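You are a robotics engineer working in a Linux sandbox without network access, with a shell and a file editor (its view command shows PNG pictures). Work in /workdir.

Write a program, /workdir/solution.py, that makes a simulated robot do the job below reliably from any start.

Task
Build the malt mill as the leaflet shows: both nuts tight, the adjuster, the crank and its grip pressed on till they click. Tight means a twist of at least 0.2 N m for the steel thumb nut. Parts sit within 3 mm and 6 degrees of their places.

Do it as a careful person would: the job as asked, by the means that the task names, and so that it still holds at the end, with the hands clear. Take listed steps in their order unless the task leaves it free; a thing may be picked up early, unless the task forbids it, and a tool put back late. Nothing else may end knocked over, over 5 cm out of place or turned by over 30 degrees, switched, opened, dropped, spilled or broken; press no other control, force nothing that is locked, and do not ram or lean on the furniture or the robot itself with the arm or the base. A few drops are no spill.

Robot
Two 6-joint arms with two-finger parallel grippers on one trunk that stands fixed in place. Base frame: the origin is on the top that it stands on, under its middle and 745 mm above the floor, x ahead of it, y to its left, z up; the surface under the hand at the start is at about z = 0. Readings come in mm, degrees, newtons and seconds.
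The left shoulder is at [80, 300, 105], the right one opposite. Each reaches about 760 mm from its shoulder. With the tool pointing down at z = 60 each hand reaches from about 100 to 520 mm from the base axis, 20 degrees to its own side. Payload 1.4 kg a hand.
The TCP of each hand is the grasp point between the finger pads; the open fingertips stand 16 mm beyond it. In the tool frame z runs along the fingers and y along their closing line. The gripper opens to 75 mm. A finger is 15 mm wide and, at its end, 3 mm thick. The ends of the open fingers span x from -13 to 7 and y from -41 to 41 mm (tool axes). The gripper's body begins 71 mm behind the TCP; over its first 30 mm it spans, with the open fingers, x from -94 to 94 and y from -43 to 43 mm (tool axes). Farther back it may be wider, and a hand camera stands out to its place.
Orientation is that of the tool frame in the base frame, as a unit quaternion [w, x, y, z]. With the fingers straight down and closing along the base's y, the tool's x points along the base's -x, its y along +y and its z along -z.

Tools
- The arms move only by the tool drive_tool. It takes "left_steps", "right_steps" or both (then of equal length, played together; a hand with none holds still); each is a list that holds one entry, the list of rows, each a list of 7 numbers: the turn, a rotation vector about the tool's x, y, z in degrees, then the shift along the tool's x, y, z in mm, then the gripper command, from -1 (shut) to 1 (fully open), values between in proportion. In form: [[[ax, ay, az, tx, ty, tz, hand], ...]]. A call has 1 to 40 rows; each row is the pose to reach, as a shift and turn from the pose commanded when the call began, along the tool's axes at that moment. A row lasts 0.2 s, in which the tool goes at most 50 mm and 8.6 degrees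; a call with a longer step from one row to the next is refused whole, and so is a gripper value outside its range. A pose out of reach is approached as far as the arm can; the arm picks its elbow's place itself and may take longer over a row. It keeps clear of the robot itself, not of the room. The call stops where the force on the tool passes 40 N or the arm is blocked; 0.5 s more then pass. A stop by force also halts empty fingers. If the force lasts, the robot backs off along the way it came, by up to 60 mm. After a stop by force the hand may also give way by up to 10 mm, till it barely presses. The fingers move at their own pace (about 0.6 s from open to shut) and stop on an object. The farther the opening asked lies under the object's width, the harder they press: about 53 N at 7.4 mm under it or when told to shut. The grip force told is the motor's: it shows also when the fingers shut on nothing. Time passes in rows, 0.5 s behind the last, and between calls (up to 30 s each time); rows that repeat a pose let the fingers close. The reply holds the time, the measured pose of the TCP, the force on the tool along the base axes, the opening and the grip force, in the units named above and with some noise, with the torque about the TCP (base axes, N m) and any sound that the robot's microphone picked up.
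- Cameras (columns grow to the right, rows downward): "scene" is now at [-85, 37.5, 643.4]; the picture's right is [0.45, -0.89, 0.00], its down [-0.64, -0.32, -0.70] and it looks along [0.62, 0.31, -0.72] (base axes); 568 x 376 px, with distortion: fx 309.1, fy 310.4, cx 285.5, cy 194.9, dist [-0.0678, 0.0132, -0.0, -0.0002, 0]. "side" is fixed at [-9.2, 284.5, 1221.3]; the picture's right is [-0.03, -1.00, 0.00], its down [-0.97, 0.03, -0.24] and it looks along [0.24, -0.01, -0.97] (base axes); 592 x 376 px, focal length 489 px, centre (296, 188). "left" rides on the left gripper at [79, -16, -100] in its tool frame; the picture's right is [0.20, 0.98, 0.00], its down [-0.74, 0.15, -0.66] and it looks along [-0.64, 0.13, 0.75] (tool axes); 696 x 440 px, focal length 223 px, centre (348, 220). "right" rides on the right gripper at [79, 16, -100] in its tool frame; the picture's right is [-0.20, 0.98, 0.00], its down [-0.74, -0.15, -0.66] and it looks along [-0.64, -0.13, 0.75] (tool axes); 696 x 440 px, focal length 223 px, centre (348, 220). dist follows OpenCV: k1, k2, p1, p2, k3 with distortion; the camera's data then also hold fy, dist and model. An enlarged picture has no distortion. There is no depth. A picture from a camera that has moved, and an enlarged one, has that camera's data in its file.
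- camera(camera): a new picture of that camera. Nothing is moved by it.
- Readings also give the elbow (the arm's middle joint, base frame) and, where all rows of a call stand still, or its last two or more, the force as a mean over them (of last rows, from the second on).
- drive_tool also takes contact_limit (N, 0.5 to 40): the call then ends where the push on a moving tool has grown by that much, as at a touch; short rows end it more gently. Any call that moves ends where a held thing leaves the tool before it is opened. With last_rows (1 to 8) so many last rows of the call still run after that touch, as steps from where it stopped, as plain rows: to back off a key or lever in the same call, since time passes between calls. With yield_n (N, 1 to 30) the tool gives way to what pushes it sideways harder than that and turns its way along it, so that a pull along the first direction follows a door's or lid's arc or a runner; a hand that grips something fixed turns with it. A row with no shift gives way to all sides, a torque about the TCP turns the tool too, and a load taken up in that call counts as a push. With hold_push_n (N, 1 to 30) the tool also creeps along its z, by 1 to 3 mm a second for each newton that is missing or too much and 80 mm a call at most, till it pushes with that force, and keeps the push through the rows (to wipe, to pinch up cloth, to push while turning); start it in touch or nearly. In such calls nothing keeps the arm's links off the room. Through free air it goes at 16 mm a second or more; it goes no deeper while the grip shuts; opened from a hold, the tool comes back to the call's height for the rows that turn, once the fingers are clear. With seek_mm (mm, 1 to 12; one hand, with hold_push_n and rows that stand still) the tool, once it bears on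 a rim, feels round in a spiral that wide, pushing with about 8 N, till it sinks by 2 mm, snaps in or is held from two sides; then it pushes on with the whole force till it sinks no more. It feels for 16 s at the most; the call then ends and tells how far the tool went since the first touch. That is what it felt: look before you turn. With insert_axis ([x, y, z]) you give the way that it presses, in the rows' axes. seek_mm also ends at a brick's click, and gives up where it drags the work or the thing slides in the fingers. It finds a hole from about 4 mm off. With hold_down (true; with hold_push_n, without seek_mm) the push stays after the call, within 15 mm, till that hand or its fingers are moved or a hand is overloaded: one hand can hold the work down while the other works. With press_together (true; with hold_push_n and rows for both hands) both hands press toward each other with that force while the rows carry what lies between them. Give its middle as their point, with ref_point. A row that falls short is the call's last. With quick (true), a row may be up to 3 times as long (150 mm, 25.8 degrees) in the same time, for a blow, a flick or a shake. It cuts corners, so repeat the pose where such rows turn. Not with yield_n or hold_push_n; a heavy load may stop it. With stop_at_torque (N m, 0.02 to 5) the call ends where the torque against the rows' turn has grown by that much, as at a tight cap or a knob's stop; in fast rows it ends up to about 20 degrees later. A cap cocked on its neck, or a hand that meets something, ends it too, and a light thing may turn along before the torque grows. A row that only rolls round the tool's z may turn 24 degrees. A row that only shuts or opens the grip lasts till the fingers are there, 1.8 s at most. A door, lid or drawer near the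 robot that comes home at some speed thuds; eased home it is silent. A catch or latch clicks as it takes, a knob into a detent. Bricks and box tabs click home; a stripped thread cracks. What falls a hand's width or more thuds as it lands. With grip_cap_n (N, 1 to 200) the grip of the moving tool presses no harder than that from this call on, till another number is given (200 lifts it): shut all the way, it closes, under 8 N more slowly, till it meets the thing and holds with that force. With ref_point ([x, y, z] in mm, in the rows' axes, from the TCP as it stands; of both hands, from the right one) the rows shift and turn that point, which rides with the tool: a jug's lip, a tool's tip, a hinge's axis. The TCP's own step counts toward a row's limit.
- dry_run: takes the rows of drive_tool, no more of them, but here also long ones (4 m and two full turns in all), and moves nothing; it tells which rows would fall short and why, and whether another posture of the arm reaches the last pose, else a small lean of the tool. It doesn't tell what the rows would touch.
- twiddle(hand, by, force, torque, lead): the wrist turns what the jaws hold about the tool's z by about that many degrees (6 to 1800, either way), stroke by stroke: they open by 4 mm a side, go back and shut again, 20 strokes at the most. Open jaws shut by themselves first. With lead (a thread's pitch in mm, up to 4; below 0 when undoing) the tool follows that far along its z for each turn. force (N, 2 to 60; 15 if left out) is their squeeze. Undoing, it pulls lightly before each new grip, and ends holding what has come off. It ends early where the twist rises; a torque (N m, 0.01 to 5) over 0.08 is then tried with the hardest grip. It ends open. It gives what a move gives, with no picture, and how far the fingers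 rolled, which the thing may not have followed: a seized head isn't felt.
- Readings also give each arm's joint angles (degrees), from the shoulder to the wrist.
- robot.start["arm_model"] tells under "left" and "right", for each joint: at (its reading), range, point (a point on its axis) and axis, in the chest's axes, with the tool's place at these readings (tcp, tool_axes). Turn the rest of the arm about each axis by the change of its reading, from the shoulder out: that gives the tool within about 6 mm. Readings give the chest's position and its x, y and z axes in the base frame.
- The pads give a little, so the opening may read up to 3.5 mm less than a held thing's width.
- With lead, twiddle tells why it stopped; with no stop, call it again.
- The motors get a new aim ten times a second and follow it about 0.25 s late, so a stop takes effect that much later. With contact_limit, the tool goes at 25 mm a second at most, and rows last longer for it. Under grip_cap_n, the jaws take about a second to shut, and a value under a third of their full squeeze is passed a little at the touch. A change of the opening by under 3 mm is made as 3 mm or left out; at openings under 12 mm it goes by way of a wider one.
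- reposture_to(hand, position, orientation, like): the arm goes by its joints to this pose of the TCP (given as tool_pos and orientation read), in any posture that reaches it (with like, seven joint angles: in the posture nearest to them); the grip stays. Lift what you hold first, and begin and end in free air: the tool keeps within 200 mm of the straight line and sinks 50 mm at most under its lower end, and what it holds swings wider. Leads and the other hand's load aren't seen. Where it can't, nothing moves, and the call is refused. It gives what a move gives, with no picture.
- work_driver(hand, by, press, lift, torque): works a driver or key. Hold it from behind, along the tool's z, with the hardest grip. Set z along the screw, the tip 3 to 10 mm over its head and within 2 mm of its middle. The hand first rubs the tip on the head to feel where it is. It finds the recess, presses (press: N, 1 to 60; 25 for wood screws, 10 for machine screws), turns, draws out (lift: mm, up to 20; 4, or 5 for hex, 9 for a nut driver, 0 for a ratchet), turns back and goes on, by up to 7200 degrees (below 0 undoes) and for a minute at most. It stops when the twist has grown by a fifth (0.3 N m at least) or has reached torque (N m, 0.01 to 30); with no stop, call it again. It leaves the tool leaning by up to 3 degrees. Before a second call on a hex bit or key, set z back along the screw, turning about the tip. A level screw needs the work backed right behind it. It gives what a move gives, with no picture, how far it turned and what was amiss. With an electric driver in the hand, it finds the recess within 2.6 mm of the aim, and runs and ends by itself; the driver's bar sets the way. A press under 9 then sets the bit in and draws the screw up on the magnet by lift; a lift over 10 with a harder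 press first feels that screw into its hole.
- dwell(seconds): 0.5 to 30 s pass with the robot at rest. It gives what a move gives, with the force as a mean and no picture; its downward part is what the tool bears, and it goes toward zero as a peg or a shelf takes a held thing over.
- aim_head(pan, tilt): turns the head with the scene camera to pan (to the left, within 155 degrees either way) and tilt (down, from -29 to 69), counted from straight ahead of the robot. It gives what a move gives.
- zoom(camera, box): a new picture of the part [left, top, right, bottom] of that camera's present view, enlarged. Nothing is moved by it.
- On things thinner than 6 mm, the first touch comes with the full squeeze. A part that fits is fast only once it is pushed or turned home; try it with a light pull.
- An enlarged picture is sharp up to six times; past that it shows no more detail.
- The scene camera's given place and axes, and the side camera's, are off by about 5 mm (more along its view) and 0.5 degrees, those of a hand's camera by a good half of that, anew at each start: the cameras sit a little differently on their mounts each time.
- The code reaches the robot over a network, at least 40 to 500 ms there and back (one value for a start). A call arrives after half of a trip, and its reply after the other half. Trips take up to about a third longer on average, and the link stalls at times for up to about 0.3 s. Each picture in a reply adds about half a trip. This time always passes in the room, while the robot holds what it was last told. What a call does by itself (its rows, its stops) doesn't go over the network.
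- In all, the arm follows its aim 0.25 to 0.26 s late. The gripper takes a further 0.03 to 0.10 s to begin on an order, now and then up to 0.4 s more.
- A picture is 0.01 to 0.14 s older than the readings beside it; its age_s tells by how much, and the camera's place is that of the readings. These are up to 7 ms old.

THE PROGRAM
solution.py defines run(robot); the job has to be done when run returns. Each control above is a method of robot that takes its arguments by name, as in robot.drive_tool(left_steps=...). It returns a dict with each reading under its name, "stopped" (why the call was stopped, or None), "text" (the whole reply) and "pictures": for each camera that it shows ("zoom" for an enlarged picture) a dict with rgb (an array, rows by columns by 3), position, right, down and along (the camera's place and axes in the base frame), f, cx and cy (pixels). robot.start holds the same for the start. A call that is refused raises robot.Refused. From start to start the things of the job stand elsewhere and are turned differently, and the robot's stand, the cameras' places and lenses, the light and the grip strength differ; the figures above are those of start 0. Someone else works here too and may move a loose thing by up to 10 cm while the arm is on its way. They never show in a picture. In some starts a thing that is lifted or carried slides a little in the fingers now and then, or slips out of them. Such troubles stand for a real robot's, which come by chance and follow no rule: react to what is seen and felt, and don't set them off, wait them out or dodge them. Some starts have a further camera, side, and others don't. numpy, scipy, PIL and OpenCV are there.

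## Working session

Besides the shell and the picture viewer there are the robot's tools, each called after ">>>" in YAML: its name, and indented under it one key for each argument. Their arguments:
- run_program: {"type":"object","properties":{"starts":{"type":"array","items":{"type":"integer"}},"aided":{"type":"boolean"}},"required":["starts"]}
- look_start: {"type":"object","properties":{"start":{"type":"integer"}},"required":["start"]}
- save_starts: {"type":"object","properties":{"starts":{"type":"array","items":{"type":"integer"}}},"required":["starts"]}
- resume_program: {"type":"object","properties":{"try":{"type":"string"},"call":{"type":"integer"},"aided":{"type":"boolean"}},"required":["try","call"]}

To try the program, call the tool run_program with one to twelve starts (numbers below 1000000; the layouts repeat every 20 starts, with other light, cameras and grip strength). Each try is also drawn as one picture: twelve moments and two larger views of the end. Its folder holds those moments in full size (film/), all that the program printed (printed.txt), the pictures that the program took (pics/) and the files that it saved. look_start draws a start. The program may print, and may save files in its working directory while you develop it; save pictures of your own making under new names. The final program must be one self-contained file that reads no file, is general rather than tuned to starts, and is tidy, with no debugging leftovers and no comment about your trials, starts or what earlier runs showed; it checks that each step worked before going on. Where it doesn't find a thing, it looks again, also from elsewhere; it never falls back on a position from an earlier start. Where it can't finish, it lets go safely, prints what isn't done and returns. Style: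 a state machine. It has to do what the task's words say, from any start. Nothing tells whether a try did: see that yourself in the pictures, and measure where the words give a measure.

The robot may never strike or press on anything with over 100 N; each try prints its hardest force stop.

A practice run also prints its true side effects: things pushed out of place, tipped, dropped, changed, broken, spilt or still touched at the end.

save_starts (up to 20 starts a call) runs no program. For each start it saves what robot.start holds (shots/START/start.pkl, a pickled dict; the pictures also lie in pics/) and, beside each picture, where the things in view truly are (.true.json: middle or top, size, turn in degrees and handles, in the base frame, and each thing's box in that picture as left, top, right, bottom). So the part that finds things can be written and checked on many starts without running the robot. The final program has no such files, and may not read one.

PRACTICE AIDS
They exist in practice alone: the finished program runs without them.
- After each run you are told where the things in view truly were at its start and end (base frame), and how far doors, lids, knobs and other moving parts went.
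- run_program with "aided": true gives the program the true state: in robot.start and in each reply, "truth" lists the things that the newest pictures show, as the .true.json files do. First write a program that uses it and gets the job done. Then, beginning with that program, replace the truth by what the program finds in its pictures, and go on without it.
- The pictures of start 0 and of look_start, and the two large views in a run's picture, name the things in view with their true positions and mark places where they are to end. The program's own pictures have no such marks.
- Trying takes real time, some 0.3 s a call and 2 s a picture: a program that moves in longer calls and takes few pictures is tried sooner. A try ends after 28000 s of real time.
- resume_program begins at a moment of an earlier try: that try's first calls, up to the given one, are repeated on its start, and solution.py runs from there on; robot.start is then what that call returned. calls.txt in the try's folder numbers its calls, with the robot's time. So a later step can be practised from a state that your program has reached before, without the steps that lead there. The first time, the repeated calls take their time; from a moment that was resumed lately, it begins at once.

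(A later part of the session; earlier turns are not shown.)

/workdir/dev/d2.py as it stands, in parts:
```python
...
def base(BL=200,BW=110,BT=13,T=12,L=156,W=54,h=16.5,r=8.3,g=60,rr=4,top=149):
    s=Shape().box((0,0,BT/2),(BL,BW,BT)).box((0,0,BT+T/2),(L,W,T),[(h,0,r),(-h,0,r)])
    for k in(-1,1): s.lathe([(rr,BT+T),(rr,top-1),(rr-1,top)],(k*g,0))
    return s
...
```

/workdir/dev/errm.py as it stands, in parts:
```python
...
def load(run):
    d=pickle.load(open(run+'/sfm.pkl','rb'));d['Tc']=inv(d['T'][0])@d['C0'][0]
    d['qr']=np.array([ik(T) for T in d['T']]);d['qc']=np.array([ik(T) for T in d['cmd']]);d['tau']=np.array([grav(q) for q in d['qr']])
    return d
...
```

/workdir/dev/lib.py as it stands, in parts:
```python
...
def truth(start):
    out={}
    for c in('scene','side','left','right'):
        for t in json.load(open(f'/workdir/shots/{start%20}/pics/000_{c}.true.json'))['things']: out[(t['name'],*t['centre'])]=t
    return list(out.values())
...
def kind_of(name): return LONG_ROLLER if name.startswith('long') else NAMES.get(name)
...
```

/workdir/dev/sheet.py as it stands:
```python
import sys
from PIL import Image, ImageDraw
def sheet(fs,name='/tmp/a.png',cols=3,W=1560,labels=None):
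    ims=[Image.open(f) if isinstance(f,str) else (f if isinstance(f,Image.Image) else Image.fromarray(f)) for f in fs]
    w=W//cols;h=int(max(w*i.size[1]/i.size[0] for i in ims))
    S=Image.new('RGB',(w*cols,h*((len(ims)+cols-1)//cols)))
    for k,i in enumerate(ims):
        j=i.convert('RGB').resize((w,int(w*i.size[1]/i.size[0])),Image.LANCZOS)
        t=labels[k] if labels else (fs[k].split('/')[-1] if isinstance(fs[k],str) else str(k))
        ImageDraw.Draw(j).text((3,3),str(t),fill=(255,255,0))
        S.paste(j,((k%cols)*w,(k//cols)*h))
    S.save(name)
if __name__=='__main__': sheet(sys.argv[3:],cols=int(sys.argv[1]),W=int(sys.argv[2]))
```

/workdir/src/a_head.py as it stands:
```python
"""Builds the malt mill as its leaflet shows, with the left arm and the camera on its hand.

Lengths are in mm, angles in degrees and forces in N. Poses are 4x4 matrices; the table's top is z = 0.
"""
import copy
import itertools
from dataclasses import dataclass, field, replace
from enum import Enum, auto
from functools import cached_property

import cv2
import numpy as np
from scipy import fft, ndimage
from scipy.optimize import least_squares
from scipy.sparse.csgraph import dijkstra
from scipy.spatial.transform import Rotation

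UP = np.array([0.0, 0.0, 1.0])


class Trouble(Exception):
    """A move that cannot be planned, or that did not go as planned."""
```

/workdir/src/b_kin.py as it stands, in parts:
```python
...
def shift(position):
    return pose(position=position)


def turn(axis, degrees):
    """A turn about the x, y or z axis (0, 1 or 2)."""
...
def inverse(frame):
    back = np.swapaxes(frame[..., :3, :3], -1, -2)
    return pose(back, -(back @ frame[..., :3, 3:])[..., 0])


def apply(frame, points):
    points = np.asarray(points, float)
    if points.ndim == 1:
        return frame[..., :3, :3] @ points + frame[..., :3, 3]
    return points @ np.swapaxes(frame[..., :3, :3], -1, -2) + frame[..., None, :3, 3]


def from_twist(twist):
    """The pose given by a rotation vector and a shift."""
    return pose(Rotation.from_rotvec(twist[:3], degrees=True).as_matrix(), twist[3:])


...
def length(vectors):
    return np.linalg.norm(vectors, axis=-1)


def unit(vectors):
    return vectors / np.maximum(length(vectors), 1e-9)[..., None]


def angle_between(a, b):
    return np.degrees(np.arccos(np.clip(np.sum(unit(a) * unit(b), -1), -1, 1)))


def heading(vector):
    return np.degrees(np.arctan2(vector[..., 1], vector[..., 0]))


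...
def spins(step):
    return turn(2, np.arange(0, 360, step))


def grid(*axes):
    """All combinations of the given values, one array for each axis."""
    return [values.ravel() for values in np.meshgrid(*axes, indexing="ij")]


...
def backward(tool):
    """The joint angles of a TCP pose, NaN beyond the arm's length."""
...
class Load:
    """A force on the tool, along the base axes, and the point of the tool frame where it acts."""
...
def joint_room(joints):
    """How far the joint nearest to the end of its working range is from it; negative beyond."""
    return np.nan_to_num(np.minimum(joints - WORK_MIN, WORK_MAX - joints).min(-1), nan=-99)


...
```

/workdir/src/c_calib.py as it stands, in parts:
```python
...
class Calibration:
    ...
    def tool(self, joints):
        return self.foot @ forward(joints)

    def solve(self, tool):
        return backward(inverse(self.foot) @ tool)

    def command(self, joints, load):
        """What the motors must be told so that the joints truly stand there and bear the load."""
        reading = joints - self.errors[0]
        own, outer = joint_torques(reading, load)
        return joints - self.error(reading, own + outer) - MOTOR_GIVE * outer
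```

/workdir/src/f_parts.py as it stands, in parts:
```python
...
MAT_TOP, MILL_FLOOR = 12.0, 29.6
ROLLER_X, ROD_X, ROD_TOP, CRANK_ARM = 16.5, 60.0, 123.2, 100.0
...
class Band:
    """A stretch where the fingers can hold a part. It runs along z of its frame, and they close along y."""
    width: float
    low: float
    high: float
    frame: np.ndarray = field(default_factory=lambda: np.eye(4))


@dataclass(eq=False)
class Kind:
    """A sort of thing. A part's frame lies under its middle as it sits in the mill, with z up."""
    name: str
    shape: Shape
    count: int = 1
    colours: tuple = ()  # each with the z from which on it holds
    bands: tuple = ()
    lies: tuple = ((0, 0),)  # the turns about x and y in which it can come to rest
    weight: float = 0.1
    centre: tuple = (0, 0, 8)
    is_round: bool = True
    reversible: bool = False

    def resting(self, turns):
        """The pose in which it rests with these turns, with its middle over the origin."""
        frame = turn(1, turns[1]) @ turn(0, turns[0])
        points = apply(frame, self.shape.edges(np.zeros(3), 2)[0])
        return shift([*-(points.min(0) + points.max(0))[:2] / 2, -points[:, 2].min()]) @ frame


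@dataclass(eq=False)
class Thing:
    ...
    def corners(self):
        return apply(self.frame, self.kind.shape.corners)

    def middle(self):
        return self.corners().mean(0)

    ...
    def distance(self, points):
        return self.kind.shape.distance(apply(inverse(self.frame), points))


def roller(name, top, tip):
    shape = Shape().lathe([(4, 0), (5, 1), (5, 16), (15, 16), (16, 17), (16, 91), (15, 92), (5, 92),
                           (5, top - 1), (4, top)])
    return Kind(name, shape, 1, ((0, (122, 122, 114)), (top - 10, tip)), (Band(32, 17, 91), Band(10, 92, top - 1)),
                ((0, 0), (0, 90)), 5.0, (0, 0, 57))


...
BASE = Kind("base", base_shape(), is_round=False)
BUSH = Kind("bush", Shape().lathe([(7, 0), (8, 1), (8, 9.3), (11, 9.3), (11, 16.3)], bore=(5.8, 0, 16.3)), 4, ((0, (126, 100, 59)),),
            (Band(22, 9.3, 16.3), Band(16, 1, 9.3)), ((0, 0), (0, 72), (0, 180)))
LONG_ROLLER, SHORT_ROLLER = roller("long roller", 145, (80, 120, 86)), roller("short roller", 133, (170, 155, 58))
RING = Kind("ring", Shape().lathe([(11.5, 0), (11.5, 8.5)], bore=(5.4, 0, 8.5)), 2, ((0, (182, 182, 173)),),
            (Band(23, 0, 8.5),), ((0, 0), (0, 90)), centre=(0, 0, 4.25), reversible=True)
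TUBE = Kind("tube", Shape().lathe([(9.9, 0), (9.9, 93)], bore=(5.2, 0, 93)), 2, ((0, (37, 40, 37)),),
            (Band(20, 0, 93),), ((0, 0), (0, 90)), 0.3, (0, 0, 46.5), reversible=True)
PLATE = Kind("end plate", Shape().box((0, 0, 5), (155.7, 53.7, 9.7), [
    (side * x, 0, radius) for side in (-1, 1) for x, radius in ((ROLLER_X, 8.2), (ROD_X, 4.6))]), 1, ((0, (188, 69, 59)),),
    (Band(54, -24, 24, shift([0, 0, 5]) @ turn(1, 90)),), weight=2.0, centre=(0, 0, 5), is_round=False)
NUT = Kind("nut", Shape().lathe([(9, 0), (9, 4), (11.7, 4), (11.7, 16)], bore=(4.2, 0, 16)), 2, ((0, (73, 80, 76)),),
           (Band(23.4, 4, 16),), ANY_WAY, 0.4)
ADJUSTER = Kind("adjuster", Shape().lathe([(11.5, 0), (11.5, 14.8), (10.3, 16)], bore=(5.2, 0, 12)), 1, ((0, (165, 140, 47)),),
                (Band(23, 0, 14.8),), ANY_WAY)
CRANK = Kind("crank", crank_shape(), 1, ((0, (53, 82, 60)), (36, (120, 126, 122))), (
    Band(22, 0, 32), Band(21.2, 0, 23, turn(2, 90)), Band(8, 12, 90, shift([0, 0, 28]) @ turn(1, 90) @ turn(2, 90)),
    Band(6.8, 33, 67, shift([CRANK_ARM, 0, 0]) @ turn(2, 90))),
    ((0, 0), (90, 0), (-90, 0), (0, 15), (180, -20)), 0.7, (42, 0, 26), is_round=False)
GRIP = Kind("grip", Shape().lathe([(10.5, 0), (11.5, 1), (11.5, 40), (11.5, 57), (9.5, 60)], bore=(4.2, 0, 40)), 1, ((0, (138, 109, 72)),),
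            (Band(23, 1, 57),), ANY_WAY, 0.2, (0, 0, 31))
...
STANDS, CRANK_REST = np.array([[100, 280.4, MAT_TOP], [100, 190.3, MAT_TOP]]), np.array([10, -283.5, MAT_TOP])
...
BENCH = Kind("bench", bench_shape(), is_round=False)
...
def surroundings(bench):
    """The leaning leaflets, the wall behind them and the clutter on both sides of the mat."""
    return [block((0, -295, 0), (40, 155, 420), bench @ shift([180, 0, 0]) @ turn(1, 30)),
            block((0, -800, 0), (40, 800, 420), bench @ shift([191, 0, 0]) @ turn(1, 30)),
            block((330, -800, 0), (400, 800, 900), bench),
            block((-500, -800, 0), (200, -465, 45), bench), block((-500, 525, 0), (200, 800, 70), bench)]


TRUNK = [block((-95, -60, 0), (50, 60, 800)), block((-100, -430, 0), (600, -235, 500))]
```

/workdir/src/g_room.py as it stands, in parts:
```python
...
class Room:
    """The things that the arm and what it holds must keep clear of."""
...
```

```bash
cd /workdir && cat > src/k_plan.py <<'EOF'


# ---------------------------------------------------------------- choosing grasps

FINGER_FACE = np.array([[1, 0, 6.5], [0, 1, 16], [-0.85, 0.53, 13.9], [0, -1, 14]])  # a x + b z <= c
PAD_POINTS = np.array([[0, 0, 13], [-0.5, 0, 10], [-1.5, 0, 6], [-3, 0, 0]])


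@dataclass
class Grasp:
    frame: np.ndarray  # the tool in the part's frame
    width: float
    flaw: float


@cache
def grasps_of(kind):
    """The grasps that hold a part, each with a figure for how poorly."""
    grasps = []
    for band in kind.bands:
        heights = np.linspace(band.low + 2, band.high - 2, int(np.sqrt(band.high - band.low)) + 2)
        height, tilt, point, side = grid(heights, np.arange(-180, 180, 10), range(len(PAD_POINTS)),
                                         [0] if kind.is_round else [0, 180])
        frames = turn(2, side) @ shift(np.outer(height, UP)) @ turn(1, 180 + tilt) @ shift(-PAD_POINTS[point])
        along = np.arange(band.low + 0.25, band.high, 0.5)
        touch = np.all(apply(inverse(frames), np.outer(along, UP))[..., ::2] @ FINGER_FACE[:, :2].T < FINGER_FACE[:, 2], -1)
        chord = touch.sum(1) / 2 + 0.1
        lever = length(apply(band.frame, np.outer(touch @ along / (2 * chord), UP)) - kind.centre)
        flaws = 25 / chord + kind.weight * lever / chord / 3 + 0.15 * np.maximum(PAD_POINTS[point, 2] - 6, 0) + band.flaw
        frames, finger = band.frame @ frames, FINGER_BALLS + [0, band.width / 2 + 0.5, 0, 0]
        balls = np.concatenate([finger, finger * [1, -1, 1, 1], HAND_BALLS + [0, 0, 0, 3]])
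        free = np.all(kind.shape.distance(apply(frames, balls[:, :3])) > balls[:, 3], 1)
        grasps += [Grasp(frames[i], band.width, flaws[i]) for i in np.flatnonzero(free & (chord > 4.5))]
    return grasps


@dataclass
class Spot:
    """Where a part is taken or left: poses that are all as good, its straight way up, and how hard it is pressed."""
    frames: np.ndarray
    rise: float
    push: float = 0.0


def alike(thing):
    """The poses in which a part is the same as in its own."""
    kind, frames = thing.kind, thing.frame[None]
    if kind.reversible:
        frames = np.concatenate([frames, frames @ shift(kind.centre) @ turn(0, 180) @ shift(np.negative(kind.centre))])
    turns = spins(12 if kind.is_round else 180 if kind is PLATE else 360)
    return (frames[:, None] @ turns).reshape(-1, 4, 4)


def backing_way(tools):
    """The way in which open fingers leave a part: between upwards and backwards, but not sideways."""
    across = tools[..., :3, 1]
    return unit(unit(UP - across * across[..., 2:]) - tools[..., :3, 2])


def strain(calibration, tools, push=0.0):
    """The posture for each pose of the tool, and how awkward it is; infinite where the joints do not get there."""
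    joints = calibration.solve(tools)
    room = joint_room(joints - calibration.errors[0])
    if push:
        room[room > 0] = np.minimum(room[room > 0], joint_room(calibration.command(joints[room > 0], Load(push * UP))))
    return joints, np.where(room > 2, 12 / np.maximum(room, 2), np.inf)


def hardships(room, spot, grasps, others, slack):
    """For each grasp, how hard it is at its best on the spot, and the part's pose for that."""
    tools = spot.frames[None] @ np.array([grasp.frame for grasp in grasps])[:, None]
    stages = [tools, shift(spot.rise * UP) @ tools, shift(25 * backing_way(tools)) @ tools]
    stages += [shift(height * UP) @ tools for height in np.arange(25, spot.rise - 10, 25)]
    postures, costs = zip(*[strain(room.calibration, stage, spot.push * (stage is tools)) for stage in stages])
    costs, widths = np.max(costs, 0), np.array([grasp.width for grasp in grasps])
    costs[apply(tools, HAND_BALLS[::4, :3])[..., 2].min(-1) < 12] = np.inf
    worst = np.zeros(costs.shape)
    for joints in postures:
        for width in set(widths):
            rows, columns = np.nonzero(np.isfinite(costs + worst) & (widths == width)[:, None])
            for first in range(0, len(rows), 500):
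                some = rows[first:first + 500], columns[first:first + 500]
                gaps = room.gaps(joints[some], width + 2 * slack, things=others).min(1)
                worst[some] = np.maximum(worst[some], np.where(gaps > 0.8, 10 / (np.abs(gaps) + 1), np.inf))
    costs += worst
    return costs.min(1), spot.frames[costs.argmin(1)]
EOF
sed -i 's/from functools import cached_property/from functools import cache, cached_property/' src/a_head.py
python - <<'EOF'
import re
p='/workdir/src/f_parts.py';s=open(p).read()
s=s.replace("""    frame: np.ndarray = field(default_factory=lambda: np.eye(4))


@dataclass(eq=False)
class Kind:""","""    frame: np.ndarray = field(default_factory=lambda: np.eye(4))
    flaw: float = 0.0


@dataclass(eq=False)
class Kind:""")
s+='''

@dataclass(eq=False)
class Step:
    """A part's seat in the frame of the base, how far above it the part begins to fit, and how hard it is pressed."""
    kind: Kind
    seat: tuple
    entry: float
    push: float = 8.0


LEAFLET = (
    Step(BUSH, (ROLLER_X, 0, -9.3), 9.3), Step(BUSH, (-ROLLER_X, 0, -9.3), 9.3),
    Step(LONG_ROLLER, (ROLLER_X, 0, -9), 16), Step(SHORT_ROLLER, (-ROLLER_X, 0, -9), 16),
    Step(RING, (ROLLER_X, 0, 83), 53), Step(RING, (-ROLLER_X, 0, 83), 41),
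    Step(TUBE, (ROD_X, 0, 0), ROD_TOP), Step(TUBE, (-ROD_X, 0, 0), ROD_TOP),
    Step(PLATE, (0, 0, 93), 43),
    Step(BUSH, (ROLLER_X, 0, 93.6), 42.4), Step(BUSH, (-ROLLER_X, 0, 93.6), 30.4),
    Step(NUT, (ROD_X, 0, 103), 20.2), Step(NUT, (-ROD_X, 0, 103), 20.2),
    Step(ADJUSTER, (-ROLLER_X, 0, 112), 12, 28), Step(CRANK, (ROLLER_X, 0, 118), 18, 28),
    Step(GRIP, (ROLLER_X + CRANK_ARM, 0, 150), 36, 28))
'''
open(p,'w').write(s)
EOF
cat > dev/p1.py <<'EOF'
from lib import *
room=Room()
for bx in (360,310):
    bench=shift([bx,320,0]);B=bench@shift([-45,0,41.6])@turn(2,90);things=[Thing(BASE,B),Thing(BENCH,bench)]+surroundings(bench)+TRUNK
    for st in LEAFLET:
        t0=time.time();part=Thing(st.kind,B@shift(st.seat));G=grasps_of(st.kind);t1=time.time()
        c,fr=hardships(room,Spot(alike(part),st.entry+5,st.push),G,things,4);things.append(part)
        tot=c+[g.flaw for g in G];tools=fr@np.array([g.frame for g in G]);tilt=(angle_between(-tools[:,:3,2],UP)*np.sign(tools[:,2,0])).round()
        i=tot.argmin();ok=np.isfinite(c)
        print('%-12s %4d/%4d %.1fs+%.1fs best %.1f (flaw %.1f w%.0f tilt %d head %d z %.0f) q'%(st.kind.name,ok.sum(),len(G),t1-t0,time.time()-t1,tot[i],G[i].flaw,G[i].width,tilt[i],heading(tools[i,:3,0]),tools[i,2,3]),backward(tools[i]).round(),'tilts',(tilt[ok].min(),tilt[ok].max()) if ok.any() else None)
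EOF
cd dev && OMP_NUM_THREADS=1 python p1.py | sed 's/np.float64//g'
```

```text
bush            3/ 590 0.1s+0.8s best 9.9 (flaw 6.0 w22 tilt 0 head 138 z 60) q [ -1.   5. 114.  61.  90. -43.] tilts ((-0.0), (10.0))
bush            3/ 590 0.0s+0.9s best 9.9 (flaw 6.0 w22 tilt 0 head -138 z 60) q [ -7.   6. 114.  61.  90.  35.] tilts ((-0.0), (10.0))
long roller   736/1878 0.3s+2.8s best 2.6 (flaw 0.7 w32 tilt -50 head -150 z 85) q [  6. -36. 149.  23. 116.  25.] tilts ((-80.0), (70.0))
short roller  544/1797 0.3s+3.6s best 3.7 (flaw 1.7 w32 tilt 0 head 89 z 106) q [  8.  -3. 112.  71.  90. -82.] tilts ((-90.0), (70.0))
ring           24/ 576 0.0s+1.3s best 9.5 (flaw 5.5 w23 tilt -30 head 174 z 142) q [-12. -22. 120.  53.  81. -15.] tilts ((-40.0), (50.0))
ring           18/ 576 0.0s+1.6s best 9.7 (flaw 5.5 w23 tilt -30 head -138 z 142) q [  8. -17. 116.  61. 113.  46.] tilts ((-40.0), (-10.0))
tube          678/1476 0.0s+6.6s best 2.4 (flaw 0.6 w20 tilt -50 head 149 z 91) q [-39. -19. 135.  40.  44. -59.] tilts ((-80.0), (70.0))
tube          678/1476 0.0s+7.3s best 2.2 (flaw 0.6 w20 tilt -50 head -150 z 82) q [ 29. -26. 143.  32. 131.  47.] tilts ((-80.0), (70.0))
end plate       0/1920 0.0s+0.0s best inf (flaw 8.7 w54 tilt -90 head 90 z 140) q [  35.   36.  101.  134.  145. -180.] tilts None
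bush            1/ 590 0.0s+0.6s best 16.7 (flaw 6.0 w22 tilt -10 head -174 z 162) q [-8. -3. 98. 75. 90. -2.] tilts ((-10.0), (-10.0))
bush            1/ 590 0.0s+0.8s best 13.4 (flaw 6.0 w22 tilt -10 head -174 z 162) q [-1. -3. 98. 75. 91.  5.] tilts ((-10.0), (-10.0))
nut           117/ 720 0.0s+1.6s best 4.8 (flaw 2.2 w23 tilt 50 head -30 z 164) q [-54. -18. 132.  58.  40. 100.] tilts ((-90.0), (70.0))
nut           116/ 720 0.0s+1.8s best 4.9 (flaw 2.2 w23 tilt 50 head 42 z 164) q [ 47. -15. 130.  64. 140. -92.] tilts ((-80.0), (70.0))
adjuster      163/ 720 0.0s+2.0s best 3.9 (flaw 1.7 w23 tilt -40 head -162 z 170) q [  7. -30. 122.  50. 105.  19.] tilts ((-80.0), (40.0))
crank         153/4245 0.6s+0.2s best 2.1 (flaw 1.2 w7 tilt -50 head 180 z 207) q [-42. -25. 115.  48.  59. -30.] tilts ((-100.0), (-20.0))
grip          358/1296 0.1s+2.6s best 2.0 (flaw 0.7 w23 tilt -60 head 174 z 218) q [-49. -27. 119.  43.  45. -35.] tilts ((-100.0), (70.0))
bush            3/ 590 0.0s+0.7s best 9.9 (flaw 6.0 w22 tilt 0 head 149 z 60) q [ -3.  -4. 124.  61.  90. -33.] tilts ((-0.0), (10.0))
bush            3/ 590 0.0s+0.9s best 9.9 (flaw 6.0 w22 tilt 0 head -138 z 60) q [ -8.  -5. 124.  61.  90.  34.] tilts ((-0.0), (10.0))
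long roller   707/1878 0.0s+2.5s best 3.0 (flaw 1.4 w32 tilt -30 head -102 z 103) q [  3. -18. 125.  68. 120.  80.] tilts ((-70.0), (80.0))
short roller  473/1797 0.0s+3.0s best 3.9 (flaw 1.6 w32 tilt 0 head 89 z 104) q [ 11. -14. 121.  72.  90. -79.] tilts ((-70.0), (70.0))
ring           28/ 576 0.0s+0.9s best 9.7 (flaw 5.5 w23 tilt -30 head 174 z 142) q [-15. -33. 126.  59.  80. -19.] tilts ((-40.0), (50.0))
ring           20/ 576 0.0s+1.1s best 10.0 (flaw 5.5 w23 tilt -30 head -138 z 142) q [ 11. -28. 123.  66. 113.  48.] tilts ((-40.0), (50.0))
tube          544/1476 0.0s+4.3s best 2.6 (flaw 0.9 w20 tilt -60 head 162 z 81) q [-55. -36. 151.  38.  34. -59.] tilts ((-70.0), (70.0))
tube          488/1476 0.0s+4.4s best 2.6 (flaw 0.6 w20 tilt -50 head -150 z 82) q [ 39. -35. 146.  46. 136.  59.] tilts ((-70.0), (70.0))
end plate       0/1920 0.0s+0.0s best inf (flaw 8.7 w54 tilt -90 head 90 z 140) q [  41.   29.  112.  129.  139. -180.] tilts None
bush            0/ 590 0.0s+0.5s best inf (flaw 6.0 w22 tilt 0 head 90 z 134) q [   2.   84.  128. -212.   90.  -92.] tilts None
bush            1/ 590 0.0s+0.5s best 14.3 (flaw 6.0 w22 tilt -10 head -174 z 162) q [ -1. -14. 107.  77.  91.   5.] tilts ((-10.0), (-10.0))
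nut            99/ 720 0.0s+1.2s best 5.2 (flaw 2.2 w23 tilt 50 head -18 z 164) q [-68. -32. 140.  67.  40.  97.] tilts ((-70.0), (70.0))
nut           100/ 720 0.0s+1.2s best 5.4 (flaw 3.1 w23 tilt -40 head 138 z 166) q [ -5. -36. 124.  62.  62. -40.] tilts ((-70.0), (70.0))
adjuster      157/ 720 0.0s+1.3s best 4.3 (flaw 1.7 w23 tilt -40 head -162 z 170) q [  9. -41. 126.  58. 107.  21.] tilts ((-70.0), (60.0))
crank         137/4245 0.0s+0.1s best 2.2 (flaw 1.4 w7 tilt -60 head 180 z 206) q [-61. -36. 125.  51.  41. -42.] tilts ((-80.0), (70.0))
grip          280/1296 0.0s+1.5s best 2.1 (flaw 0.7 w23 tilt -60 head -114 z 218) q [ -9. -36. 123.  50. 137.  38.] tilts ((-80.0), (70.0))
```

```bash
cd /workdir/dev && cat > p2.py <<'EOF'
from lib import *
for bx in (360,310):
  B=shift([bx-45,320,41.6])@turn(2,90)
  for lean in (0,5,10):
    print('bx',bx,'lean',lean)
    for side in (0,180):
      o=[]
      for tilt in range(-70,71,10):
        best=(0,)
        for h in (-22,0,22):
          z=np.arange(93,175,1.)
          T=B@shift(np.outer(z,UP))@turn(0,-lean)@turn(2,side)@shift([h,0,5])@turn(1,180+tilt)@shift([3,0,0])
          q=backward(T);ok=joint_room(q)>0
          top=z[np.argmin(ok)]-1 if not ok.all() else 175
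          if top>best[0]: best=(top,h)
        o.append('%d:%d(%d)'%(tilt,*best))
      print('  ',side,' '.join(o))
print(backward(shift([315,320,180])@turn(2,90)@turn(1,180)), backward(shift([315,320,180])@turn(2,90)@turn(0,-10)@turn(1,180)), backward(shift([315,320,180])@turn(2,90)@turn(0,10)@turn(1,180)))
EOF
OMP_NUM_THREADS=1 python p2.py
```

```text
bx 360 lean 0
   0 -70:92(-22) -60:92(-22) -50:98(22) -40:119(22) -30:131(22) -20:137(22) -10:137(22) 0:133(-22) 10:132(-22) 20:126(-22) 30:118(-22) 40:105(-22) 50:92(-22) 60:92(-22) 70:92(-22)
   180 -70:92(-22) -60:92(-22) -50:92(-22) -40:92(-22) -30:110(22) -20:123(22) -10:130(22) 0:133(-22) 10:138(-22) 20:139(-22) 30:136(-22) 40:128(-22) 50:116(-22) 60:96(-22) 70:92(-22)
bx 360 lean 5
   0 -70:92(-22) -60:92(-22) -50:114(22) -40:138(22) -30:152(22) -20:159(22) -10:159(22) 0:154(-22) 10:152(-22) 20:145(-22) 30:135(-22) 40:120(-22) 50:100(-22) 60:92(-22) 70:92(-22)
   180 -70:92(-22) -60:92(-22) -50:92(-22) -40:107(22) -30:129(22) -20:144(22) -10:152(22) 0:154(-22) 10:159(-22) 20:159(-22) 30:154(-22) 40:145(-22) 50:130(-22) 60:107(-22) 70:92(-22)
bx 360 lean 10
   0 -70:92(-22) -60:92(-22) -50:130(22) -40:158(22) -30:175(22) -20:175(22) -10:175(0) 0:175(-22) 10:172(-22) 20:164(-22) 30:152(-22) 40:135(-22) 50:112(-22) 60:92(-22) 70:92(-22)
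   180 -70:92(-22) -60:92(-22) -50:92(-22) -40:124(22) -30:149(22) -20:165(22) -10:173(22) 0:175(-22) 10:175(-22) 20:175(-22) 30:173(-22) 40:162(-22) 50:144(-22) 60:118(-22) 70:92(-22)
bx 310 lean 0
   0 -70:92(-22) -60:92(-22) -50:92(-22) -40:107(22) -30:124(22) -20:132(22) -10:133(22) 0:129(22) 10:124(-22) 20:118(-22) 30:108(-22) 40:96(-22) 50:92(-22) 60:92(-22) 70:92(-22)
   180 -70:92(-22) -60:92(-22) -50:92(-22) -40:92(-22) -30:99(22) -20:115(22) -10:124(22) 0:127(22) 10:130(-22) 20:129(-22) 30:124(-22) 40:116(-22) 50:104(-22) 60:92(-22) 70:92(-22)
bx 310 lean 5
   0 -70:92(-22) -60:92(-22) -50:94(22) -40:122(22) -30:141(22) -20:151(22) -10:152(22) 0:146(22) 10:141(-22) 20:133(-22) 30:121(-22) 40:107(-22) 50:92(-22) 60:92(-22) 70:92(-22)
   180 -70:92(-22) -60:92(-22) -50:92(-22) -40:92(-22) -30:114(22) -20:132(22) -10:142(22) 0:144(-22) 10:148(-22) 20:146(-22) 30:139(-22) 40:128(-22) 50:114(-22) 60:96(-22) 70:92(-22)
bx 310 lean 10
   0 -70:92(-22) -60:92(-22) -50:92(-22) -40:137(22) -30:160(22) -20:171(22) -10:171(22) 0:164(0) 10:158(-22) 20:148(-22) 30:134(-22) 40:117(-22) 50:98(-22) 60:92(-22) 70:92(-22)
   180 -70:92(-22) -60:92(-22) -50:92(-22) -40:92(-22) -30:129(22) -20:150(22) -10:161(22) 0:163(22) 10:166(-22) 20:162(-22) 30:153(-22) 40:140(-22) 50:124(-22) 60:103(-22) 70:92(-22)
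[-14.09  -0.88  92.9   87.98  90.    75.91] [-15.8   -9.66 101.65  78.39  87.29  74.43] [-12.7    7.92  84.36  97.48  92.19  77.48]
```

```bash
cd /workdir/dev && OMP_NUM_THREADS=1 python -c "
from lib import *
for s,n in ((0,'long drive roller'),(0,'green crank'),(4,'green crank'),(11,'wooden crank grip'),(8,'long drive roller')):
    print([t for t in truth(s) if t['name']==n][0])
d=pickle.load(open('true_fits.pkl','rb'));print(type(d),list(d)[:3] if isinstance(d,dict) else len(d))
k=list(d)[0];print(d[k][:2] if isinstance(d,dict) else d[0])
"; cat t11.py t12.py | head -40
```

```text
{'name': 'long drive roller', 'centre': [510.0, 682.0, 28.0], 'size': [32.0, 32.0, 145.0], 'yaw': 155.0, 'tilt': 90, 'foot_top_z': [6.0, 49.0]}
{'name': 'green crank', 'centre': [385.0, 152.0, 23.0], 'size': [122.0, 22.0, 68.0], 'yaw': 121.0, 'tilt': 90, 'foot_top_z': [12.0, 34.0]}
{'name': 'green crank', 'centre': [370.0, 80.0, 46.0], 'size': [122.0, 22.0, 68.0], 'yaw': 90.0, 'tilt': 0, 'foot_top_z': [12.0, 80.0]}
{'name': 'wooden crank grip', 'centre': [180.0, -5.0, 17.0], 'size': [23.0, 23.0, 60.0], 'yaw': -75.0, 'tilt': 105, 'foot_top_z': [-4.0, 38.0]}
{'name': 'long drive roller', 'centre': [455.0, 612.0, 46.0], 'size': [32.0, 32.0, 145.0], 'yaw': 0.0, 'tilt': 90, 'foot_top_z': [27.0, 64.0]}
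<class 'dict'> [0, 22, 3]
[('bush', array([[  1.  ,  -0.  ,   0.05, 232.88],
       [ -0.  ,   1.  ,   0.01, 425.68],
       [ -0.05,  -0.01,   1.  ,  12.55],
       [  0.  ,   0.  ,   0.  ,   1.  ]]), np.float64(0.3990335780316074)), ('bush', array([[ -1.  ,  -0.  ,  -0.  , 288.87],
       [ -0.  ,   1.  ,  -0.02, 722.12],
       [  0.  ,  -0.02,  -1.  ,  15.75],
       [  0.  ,   0.  ,   0.  ,   1.  ]]), np.float64(0.49631886204675174))]
from lib import *
import warnings;warnings.simplefilter('ignore')
R={}
for s in STARTS:
    V,c,B=survey_data(s);bench=B@turn(2,-90)@shift([45,0,-41.6]);base=Thing(BASE,B);T=true_parts(s,bench);planes={}
    hidden=[base]+surroundings(bench)[:2];others=[base,Thing(BENCH,bench)];R[s]=[]
    for kind in PARTS:
        H=hunches(kind,V[12:],planes,hidden)
        for k,p,t in T:
            if k is kind:
                r=[h for h in H[:1500] if length((apply(h[3],kind.shape.corners.mean(0))+h[2]-p)[:2])<12 and abs(angle_between(h[3][:3,2],UP)-t)<25][:5]
                F=[follow_up(kind,h,V,others) for h in r];f=max(F,key=lambda f:f.score,default=None)
                if f is None or length(f.thing.middle()-p)>4: print(s,kind.name,p.round(),t,'MISS',f and (f.score,f.thing.middle()-p))
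                else: R[s].append((kind.name,f.thing.frame,f.score))
pickle.dump(R,open('true_fits.pkl','wb'))
from lib import *
R=pickle.load(open('true_fits.pkl','rb'));K={k.name:k for k in PARTS};O={};ims=[]
for s in STARTS:
    V,c,B=survey_data(s);bench=B@turn(2,-90)@shift([45,0,-41.6]);others=[Thing(BASE,B),Thing(BENCH,bench)]
    for n,f,sc in R[s]:
        t=Thing(K[n],f);vs=views_of(t,V,others)
        if 'roller' in n:
            top=t.kind.shape.corners[:,2].max()
            for v in vs[:2]:
                e=apply(inverse(f),v.camera[:3,3]);d=unit(e*[1,1,0])*5;O.setdefault(n,[]).append(v.sample(apply(f,d+np.outer(top-np.arange(1,20,2),UP))))
        if n=='nut': print(s,[np.median(v.colours(t),0).round().astype(int).tolist() for v in vs if len(v.colours(t))>5])
        if n in('grip','crank') and len(ims)<12: ims.append(overlay(vs[0],[t],3,1.3,3))
for n,x in O.items(): print(n,np.median(x,0).round().astype(int).tolist())
sheet(ims,cols=4)
```

```bash
cd /workdir/dev && OMP_NUM_THREADS=1 python -c "
from lib import *
d=pickle.load(open('true_fits.pkl','rb'));K={k.name:k for k in PARTS}
for s in d:
  for n,f,sc in d[s]:
    if abs(f[2,2])<.9 or n=='crank':
        m=Thing(K[n],f).middle();t=min((t for t in truth(s) if kind_of(t['name']) is K[n]),key=lambda t:length(t['centre']-m))
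        print(s,n,t['yaw'],t['tilt'],'z head %.0f x head %.0f yz %.1f'%(heading(f[:3,2]),heading(f[:3,0]),f[2,1]))
print({t['name']:t['size'] for t in truth(0) if kind_of(t['name'])})
"
```

```text
0 long roller 155.0 90 z head 66 x head -18 yz -0.0
0 crank 121.0 90 z head 32 x head -58 yz -1.0
0 grip -42.0 90 z head -131 x head -107 yz 0.0
22 long roller 93.0 90 z head 4 x head -76 yz -0.1
22 crank -69.0 90 z head -158 x head 112 yz -1.0
3 long roller 141.0 85 z head -130 x head -101 yz 0.0
3 short roller 100.0 90 z head 9 x head -83 yz -0.0
3 crank -25.0 0 z head 54 x head -25 yz -0.0
3 grip -120.0 90 z head 149 x head 72 yz -0.3
45 long roller 110.0 90 z head 20 x head 110 yz 0.2
45 short roller 1.0 90 z head 91 x head -1 yz -0.2
45 crank -8.0 90 z head -97 x head 173 yz -1.0
45 grip 107.0 90 z head 17 x head 113 yz 0.1
66 long roller 5.0 90 z head -84 x head 178 yz -0.2
66 crank 90.0 0 z head 65 x head -89 yz -0.0
66 grip -7.0 90 z head 82 x head 84 yz 0.0
8 long roller 0.0 90 z head 90 x head -90 yz -0.0
8 short roller 180.0 90 z head 90 x head 2 yz -0.2
8 crank -158.0 90 z head 111 x head 21 yz -1.0
8 grip 34.0 90 z head -57 x head -124 yz -0.2
29 long roller 3.0 90 z head -86 x head -179 yz -0.0
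29 short roller 60.0 90 z head -30 x head -118 yz -0.3
29 crank -141.0 90 z head 130 x head 40 yz -1.0
29 grip -72.0 90 z head 174 x head -83 yz 0.1
12 long roller 35.0 90 z head -56 x head -141 yz -0.2
12 short roller -146.0 90 z head 123 x head 45 yz -0.1
12 crank 90.0 0 z head 100 x head -91 yz 0.0
12 grip -17.0 90 z head -106 x head -127 yz -0.0
57 bush -40.0 72 z head 87 x head 100 yz 0.1
57 long roller 2.0 83 z head -89 x head -62 yz 0.1
57 short roller 126.0 90 z head 36 x head -9 yz -0.0
57 crank 92.0 90 z head 2 x head -88 yz -1.0
57 grip -40.0 90 z head 50 x head 53 yz 0.0
38 long roller -75.0 90 z head -166 x head 102 yz -0.2
38 crank -154.0 90 z head 115 x head 25 yz -1.0
38 grip -117.0 90 z head 62 x head -15 yz -0.2
{'bronze bush': [22.0, 22.0, 16.0], 'long drive roller': [32.0, 32.0, 145.0], 'short idler roller': [32.0, 32.0, 133.0], 'white thrust ring': [23.0, 23.0, 9.0], 'black spacer tube': [20.0, 20.0, 93.0], 'red end plate': [156.0, 54.0, 10.0], 'steel thumb nut': [24.0, 24.0, 16.0], 'yellow gap adjuster': [23.0, 23.0, 16.0], 'green crank': [122.0, 22.0, 68.0], 'wooden crank grip': [23.0, 23.0, 60.0]}
```

```bash
cd /workdir && python - <<'EOF'
p='/workdir/src/k_plan.py';s=open(p).read()
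i=s.index('@dataclass\nclass Spot:')
s=s[:i]+'''@dataclass
class Spot:
    """Where a part is taken or left: poses that are all as good, its way up from there, and how hard it is pressed.

    Near the top of its way the part may lean (a rotation vector), so that the wrist reaches that high.
    """
    frames: np.ndarray
    rise: float
    push: float = 0.0
    lean: np.ndarray = field(default_factory=lambda: np.zeros(3))

    def lift(self, height):
        """The move that takes the part this far up its way."""
        origin = self.frames[0, :3, 3]
        share = np.clip(1 - (self.rise - height) / 28, 0, 1)
        return from_twist(np.r_[share * self.lean, origin + height * UP]) @ shift(-origin)


def alike(thing, step=12):
    """The poses in which a part is the same as in its own."""
    kind, frames = thing.kind, thing.frame[None]
    if kind.reversible:
        frames = np.concatenate([frames, frames @ shift(kind.centre) @ turn(0, 180) @ shift(np.negative(kind.centre))])
    turns = spins(step if kind.is_round else 180 if kind is PLATE else 360)
    return (frames[:, None] @ turns).reshape(-1, 4, 4)


def backing_way(tools):
    """The way in which open fingers leave a part: between upwards and backwards, but not sideways."""
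    across = tools[..., :3, 1]
    return unit(unit(UP - across * across[..., 2:]) - tools[..., :3, 2])


def strain(calibration, tools, push=0.0):
    """The posture for each pose of the tool, and how awkward it is; infinite where the joints do not get there."""
    joints = calibration.solve(tools)
    room = joint_room(joints - calibration.errors[0])
    if push:
        room[room > 0] = np.minimum(room[room > 0], joint_room(calibration.command(joints[room > 0], Load(push * UP))))
    return joints, np.where(room > 2, 12 / np.maximum(room, 2), np.inf)


def hardships(room, spot, grasps, others, slack):
    """For each grasp, how hard it is at its best on the spot, and the part's pose for that."""
    tools = spot.frames[None] @ np.array([grasp.frame for grasp in grasps])[:, None]
    stages = [tools, shift(25 * backing_way(tools)) @ tools]
    stages += [spot.lift(height) @ tools for height in np.arange(spot.rise, 10, -20)]
    postures, costs = zip(*[strain(room.calibration, stage, spot.push * (stage is tools)) for stage in stages])
    costs, widths = np.max(costs, 0), np.array([grasp.width for grasp in grasps])
    costs[apply(tools, HAND_BALLS[::4, :3])[..., 2].min(-1) < 12] = np.inf
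    worst = np.zeros(costs.shape)
    for joints in postures:
        for width in set(widths):
            rows, columns = np.nonzero(np.isfinite(costs + worst) & (widths == width)[:, None])
            for first in range(0, len(rows), 500):
                some = rows[first:first + 500], columns[first:first + 500]
                gaps = room.gaps(joints[some], width + 2 * slack, things=others).min(1)
                worst[some] = np.maximum(worst[some], np.where(gaps > 0.8, 10 / (np.abs(gaps) + 1), np.inf))
    costs += worst
    return costs.min(1), spot.frames[costs.argmin(1)]


@dataclass
class Plan:
    """How a part is moved: the grasp, how far the fingers stand off it when open, and its poses before and after."""
    cost: float
    grasp: Grasp
    slack: float
    source: np.ndarray
    target: np.ndarray
    spot: Spot


class Options:
    """The grasps that are possible on a spot, the best first."""

    def __init__(self, room, spot, grasps, others, slack):
        self.spot, self.setting = spot, (room, others, slack)
        costs, frames = hardships(room, spot, grasps, others, slack)
        costs += [grasp.flaw + (spot.push > 15) * 0.3 * length(apply(grasp.frame, PAD_POINTS[1])[:2]) for grasp in grasps]
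        order = np.argsort(costs)[:np.isfinite(costs).sum()]
        self.grasps, self.costs, self.frames = [grasps[i] for i in order], costs[order], frames[order]

    def link(self, other, limit=None):
        """The best plan between this spot and the other one."""
        room, others, slack = self.setting
        if not self.grasps:
            return Plan(np.inf, *[None] * 5)
        picks = np.unique(np.geomspace(1, len(self.grasps), limit or 2000).astype(int)) - 1
        costs, frames = hardships(room, other, [self.grasps[i] for i in picks], others, slack)
        best = (costs + self.costs[picks]).argmin()
        return Plan(costs[best] + self.costs[picks[best]], self.grasps[picks[best]], slack,
                    self.frames[picks[best]], frames[best], other)


def free_places(room, bench, part, count):
    """The places on the mat with most room around them, well within the arm's reach."""
    x, y = grid(np.arange(-100, 81, 20), np.arange(-300, 301, 20))
    places = apply(bench.frame, np.c_[x, y, np.full(len(x), MAT_TOP)])
    spaces = [thing.distance(places + 5 * UP) for thing in room.things if thing not in (part, bench)]
    spaces += [length(places - apply(bench.frame, fixture)) - 30 for fixture in (*STANDS, CRANK_REST, (100, 0, MAT_TOP))]
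    worth = np.minimum(np.min(spaces, 0), 130) - 0.3 * np.abs(length((places - ARM_FOOT)[:, :2]) - 330)
    for _ in range(count):
        place = places[worth.argmax()]
        worth[length(places - place) < 70] = -np.inf
        yield place


def plan_move(room, bench, part, goal):
    """The plan that takes a part to its goal, or else to a place on the mat where it can be grasped anew."""
    kind, others, plans = part.kind, [thing for thing in room.things if thing is not part], []
    for slack in (5, 2.5):
        start, end = Spot(alike(part), 25), Options(room, goal, grasps_of(kind), others, slack)
        back = end.link(start)
        plans.append(replace(back, cost=back.cost + 10 / slack, source=back.target, target=back.source, spot=goal))
        if back.cost < 16:
            return plans[-1]
        begin = Options(room, start, grasps_of(kind), others, slack)
        for place, turns, yaw in itertools.product(free_places(room, bench, part, 2), kind.stages, range(0, 360, 45)):
            stage = Spot(alike(Thing(kind, shift(place + UP) @ turn(2, yaw) @ kind.resting(turns)), 90), 25)
            first = begin.link(stage, 150)
            if np.isfinite(first.cost):
                plans.append(replace(first, cost=max(first.cost, min(end.link(stage, 150).cost, 60)) + 10 + 10 / slack))
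        if min(plan.cost for plan in plans) < 32:
            break
    best = min(plans, key=lambda plan: plan.cost)
    if np.isinf(best.cost):
        raise Trouble(f"no grasp for the {kind.name}")
    return best


def goal_of(step, base):
    """The spot where the hand leaves the part of a step."""
    seat = Thing(step.kind, base.frame @ shift(np.add(step.seat, step.drop * UP)))
    outward = unit((seat.middle() - ARM_FOOT) * [1, 1, 0])
    return Spot(alike(seat), step.entry - step.drop + 5, step.push, step.lean * np.cross(outward, UP))
'''
open(p,'w').write(s)
p='/workdir/src/f_parts.py';s=open(p).read()
s=s.replace("""    push: float = 8.0

""","""    push: float = 8.0
    drop: float = 0.0  # how far above its seat it may be let go
    lean: float = 0.0

""")
s=s.replace("9.3), 9.3)","9.3), 9.3, drop=3)").replace("83), 53)","83), 53, drop=3)").replace("83), 41)","83), 41, drop=3)").replace("93), 43)","93), 43, lean=9)").replace("42.4)","42.4, drop=3)").replace("30.4)","30.4, drop=3)")
s=s.replace("""    reversible: bool = False
""","""    reversible: bool = False
    stages: tuple = ((0, 0), (0, 90))  # the turns in which it may be put down on the way
""")
s=s.replace("""((0, 0), (0, 72), (0, 180)))""","""((0, 0), (0, 72), (0, 180)), stages=((0, 0), (0, 90), (0, 105)))""")
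s=s.replace("""5.0, (0, 0, 57))""","""5.0, (0, 0, 57), stages=((0, 90),))""")
s=s.replace("""(42, 0, 26), is_round=False)""","""(42, 0, 26), is_round=False, stages=((0, 15),))""")
s=s.replace("""centre=(0, 0, 5), is_round=False)""","""centre=(0, 0, 5), is_round=False, stages=((0, 0),))""")
open(p,'w').write(s)
EOF
cat >> dev/lib.py <<'EOF'
def truth_things(T,bench_true=None,move=np.eye(4),flip=1):
    out=[]
    for t in T:
        k=kind_of(t['name'])
        if not k: continue
        tilt=t['tilt']
        if k is CRANK: R=turn(2,t['yaw']+180*(flip>0))@turn(0,-tilt)
        elif k is PLATE: R=turn(2,t['yaw'])
        else: R=turn(2,t['yaw']+90*flip)@turn(1,tilt)
        out.append(Thing(k,move@shift(t['centre'])@R@shift(-k.shape.corners.mean(0))))
    return out
def describe(tool): return 'tilt%d/%d z%d'%(angle_between(-tool[:3,2],UP)*np.sign(tool[2,0]+1e-6),heading(tool[:3,0]),tool[2,3])
EOF
cat > dev/p3.py <<'EOF'
from lib import *
for s in map(int,sys.argv[1:]):
    room=Room();bench=Thing(BENCH,shift([310 if s%20==12 else 360,310 if s%20==17 else 320,0]));base=Thing(BASE,bench.frame@shift([-45,0,41.6])@turn(2,90))
    parts=truth_things(truth(s),flip=1 if s<20 else -1);room.things=[base,bench]+surroundings(bench.frame)+TRUNK+parts;o=[];t0=time.time()
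    for st in LEAFLET:
        C=[p for p in parts if p.kind is st.kind]
        if not C: room.things.append(Thing(st.kind,base.frame@shift(st.seat)));continue
        p=C[0];parts.remove(p);goal=goal_of(st,base);txt=st.kind.name[:5]
        for k in range(3):
            try: pl=plan_move(room,bench,p,goal)
            except Trouble as e: txt+=' FAIL';break
            txt+=' %.0f'%pl.cost+('s' if pl.slack<5 else '')
            if pl.cost>20 or os.getenv('V'): txt+='(w%.0f %s>%s)'%(pl.grasp.width,describe(pl.source@pl.grasp.frame),describe(pl.target@pl.grasp.frame))
            if pl.spot is goal: break
            p.frame=shift(-UP)@pl.target;txt+=' >'
        p.frame=base.frame@shift(st.seat);o.append(txt)
    print(s,'%.0fs'%(time.time()-t0),', '.join(o),flush=True)
EOF
cd dev && export OMP_NUM_THREADS=1 && (V=1 python p3.py 0 > /tmp/o1 & python p3.py 12 > /tmp/o2; wait; cat /tmp/o1 /tmp/o2)
```

```text
0 73s bush 11(w22 tilt0/-140 z37>tilt0/138 z60), bush 72(w16 tilt39/-4 z23>tilt-50/180 z32) > 23(w22 tilt9/180 z35>tilt9/0 z36) > 14(w22 tilt-50/180 z31>tilt39/78 z59), long  9(w32 tilt-40/-115 z31>tilt49/-78 z87), short 7(w32 tilt49/-16 z62>tilt49/78 z95), ring 15(w23 tilt-29/-79 z30>tilt-29/149 z145), ring 15(w23 tilt-29/-135 z30>tilt-29/-126 z145), tube 5(w20 tilt-50/180 z79>tilt-50/162 z108), tube 5(w20 tilt-50/167 z70>tilt-50/-150 z99), end p 11(w54 tilt9/90 z33>tilt9/90 z145), bush 14(w22 tilt30/-119 z25>tilt30/-42 z163), bush 12(w22 tilt-29/-124 z25>tilt-29/-174 z163), nut 9(w23 tilt-40/-160 z33>tilt-40/174 z165), nut 9(w23 tilt-40/122 z33>tilt-40/-162 z165), adjus 9(w23 tilt-50/-174 z30>tilt-50/-150 z172), crank FAIL, grip 8(w23 tilt15/-134 z32>tilt-80/174 z208)
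12 60s bush 12, bush 11, long  11, short 13, ring 15, ring 15, tube 6, tube 5, end p 15, bush 13, nut 9, nut 9, adjus 10, crank 46(w22 tilt10/89 z38>tilt25/-45 z44) > 36(w7 tilt-51/-117 z42>tilt-50/180 z212), grip 12
```

```bash
cd /workdir/dev && cat > p4.py <<'EOF'
from lib import *
from collections import Counter
s=0;room=Room();bench=Thing(BENCH,shift([360,320,0]));base=Thing(BASE,bench.frame@shift([-45,0,41.6])@turn(2,90))
p=[t for t in truth_things(truth(s)) if t.kind is CRANK][0];others=[base,bench]+surroundings(bench.frame)+TRUNK+[Thing(st.kind,base.frame@shift(st.seat)) for st in LEAFLET[:14]]
G=grasps_of(CRANK);print(Counter(g.width for g in G),p.frame)
def show(n,o):
    print(n,Counter(g.width for g in o.grasps))
    for w in (22,21.2,8,6.8):
        I=[i for i,g in enumerate(o.grasps) if g.width==w][:3]
        for i in I: print('   ',w,'%.1f'%o.costs[i],describe(o.frames[i]@o.grasps[i].frame),apply(o.grasps[i].frame,PAD_POINTS[1]),backward(o.frames[i]@o.grasps[i].frame).round())
show('start',Options(room,Spot(alike(p),25),G,others,5))
g=goal_of(LEAFLET[14],base);show('goal',Options(room,g,G,others,5));show('goal nopush',Options(room,replace(g,push=0),G,others,4))
for yaw in (-45,45,90): show('goal yaw %d'%yaw,Options(room,replace(g,frames=g.frames@turn(2,yaw)),G,others,5))
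EOF
OMP_NUM_THREADS=1 python p4.py
```

```text
Counter({22: 1553, 8: 1192, 6.8: 918, 21.2: 582}) [[  0.52   0.     0.86 330.1 ]
 [ -0.86   0.     0.52 177.35]
 [  0.    -1.     0.    23.  ]
 [  0.     0.     0.     1.  ]]
start Counter({6.8: 71, 21.2: 68, 8: 37})
    21.2 5.3 tilt30/31 z34 [-0.   -2.35 11.47] [  47.    2.  135.   36.  119. -104.]
    21.2 5.6 tilt30/31 z31 [ 0.   0.  13.4] [  46.    3.  135.   35.  119. -105.]
    21.2 5.7 tilt20/31 z35 [-0.   -2.65 11.9 ] [  41.    1.  131.   42.  109. -109.]
    8 4.6 tilt0/121 z33 [55.11  0.   28.  ] [ 29.  30.  88.  62.  90. -30.]
    8 4.6 tilt0/121 z36 [55.61 -3.   28.  ] [ 29.  30.  88.  63.  90. -30.]
    8 4.7 tilt0/121 z33 [63.33  0.   28.  ] [ 30.  31.  86.  63.  90. -29.]
    6.8 5.4 tilt0/-149 z33 [100.   0.  45.] [22. 37. 76. 67. 90. 53.]
    6.8 5.4 tilt0/-149 z33 [100.   0.  50.] [22. 38. 74. 67. 90. 53.]
    6.8 5.5 tilt0/-149 z33 [100.   0.  55.] [21. 39. 73. 68. 90. 52.]
goal Counter({6.8: 147, 8: 6})
    8 20.9 tilt90/-100 z187 [42.69 -9.41 28.  ] [-57. -24. 167. -52.  23.  90.]
    8 21.2 tilt90/-100 z187 [50.91 -9.41 28.  ] [-59. -22. 166. -54.  21.  90.]
    8 21.6 tilt90/-100 z187 [45.21 -3.77 28.  ] [-59. -25. 167. -52.  21.  90.]
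    6.8 32.1 tilt-50/180 z207 [100.    -2.42  41.66] [-42. -25. 115.  48.  59. -30.]
    6.8 32.1 tilt-60/180 z206 [100.    -2.96  42.13] [-47. -32. 125.  37.  51. -28.]
    6.8 32.3 tilt-60/180 z207 [100.    -7.41  42.83] [-46. -31. 125.  36.  51. -27.]
goal nopush Counter({6.8: 167, 8: 36})
    8 4.1 tilt90/-90 z187 [ 77.28 -10.    28.  ] [-61. -25. 167. -52.  29.  90.]
    8 4.2 tilt90/-100 z187 [34.47 -9.41 28.  ] [-56. -27. 168. -51.  24.  90.]
    8 4.3 tilt90/-90 z187 [78.78 -4.   28.  ] [-62. -25. 167. -52.  28.  90.]
    6.8 1.9 tilt-50/180 z207 [100.    -2.42  41.66] [-42. -25. 115.  48.  59. -30.]
    6.8 1.9 tilt-40/180 z208 [100.    -1.81  41.29] [-38. -18. 106.  59.  67. -31.]
    6.8 2.0 tilt-50/180 z207 [100.    -6.05  41.66] [-42. -24. 115.  48.  59. -30.]
goal yaw -45 Counter({22: 161, 6.8: 46, 8: 20})
    22 3.9 tilt-40/-135 z183 [ 1.81  0.   16.96] [  5. -22. 113.  61. 120.  43.]
    22 4.0 tilt-50/-135 z186 [ 0.    0.   20.67] [ 12. -28. 120.  55. 130.  45.]
    22 4.0 tilt-60/-135 z184 [ 0.    0.   20.67] [ 19. -33. 128.  48. 141.  46.]
    8 17.5 tilt90/-105 z187 [30.44  0.   28.  ] [-51. -22. 166. -54.  24.  90.]
    8 17.7 tilt90/-105 z187 [29.38  2.85 28.  ] [-52. -23. 166. -53.  23.  90.]
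    8 18.2 tilt90/-105 z187 [31.58 -3.96 28.  ] [-50. -22. 166. -54.  25.  90.]
    6.8 33.7 tilt49/-45 z206 [100.    -9.27  40.49] [-45.   7.  99.  73.  40.  90.]
    6.8 33.8 tilt59/-45 z212 [100.    -9.91  47.17] [-47.   9. 103.  72.  30.  86.]
    6.8 34.0 tilt49/-45 z211 [100.    -9.27  45.49] [-45.   7.  98.  74.  40.  90.]
goal yaw 45 Counter({22: 98, 6.8: 59})
    22 4.2 tilt-50/135 z181 [ 0.  0. 16.] [-32. -17. 112.  70.  42. -70.]
    22 4.4 tilt-50/135 z176 [ 0.    0.   11.33] [-32. -17. 114.  69.  42. -70.]
    22 4.4 tilt-50/135 z186 [ 0.    0.   20.67] [-32. -17. 111.  71.  42. -70.]
    6.8 32.7 tilt-50/-135 z207 [100.    -2.42  41.66] [-17. -45. 124.  55. 111.  19.]
    6.8 32.8 tilt-50/-135 z207 [100.    -6.05  41.66] [-18. -44. 124.  54. 111.  18.]
    6.8 33.1 tilt-50/-135 z212 [100.    -2.42  46.66] [-17. -45. 122.  56. 111.  19.]
goal yaw 90 Counter({22: 117})
    22 4.7 tilt-50/180 z190 [ 0.    0.   25.33] [-14. -39. 127.  43.  79.  -9.]
    22 4.8 tilt-40/180 z193 [-1.81  0.   26.29] [-12. -29. 117.  53.  83.  -9.]
    22 4.8 tilt-40/180 z188 [-1.81  0.   21.63] [-12. -29. 118.  52.  83.  -9.]
```

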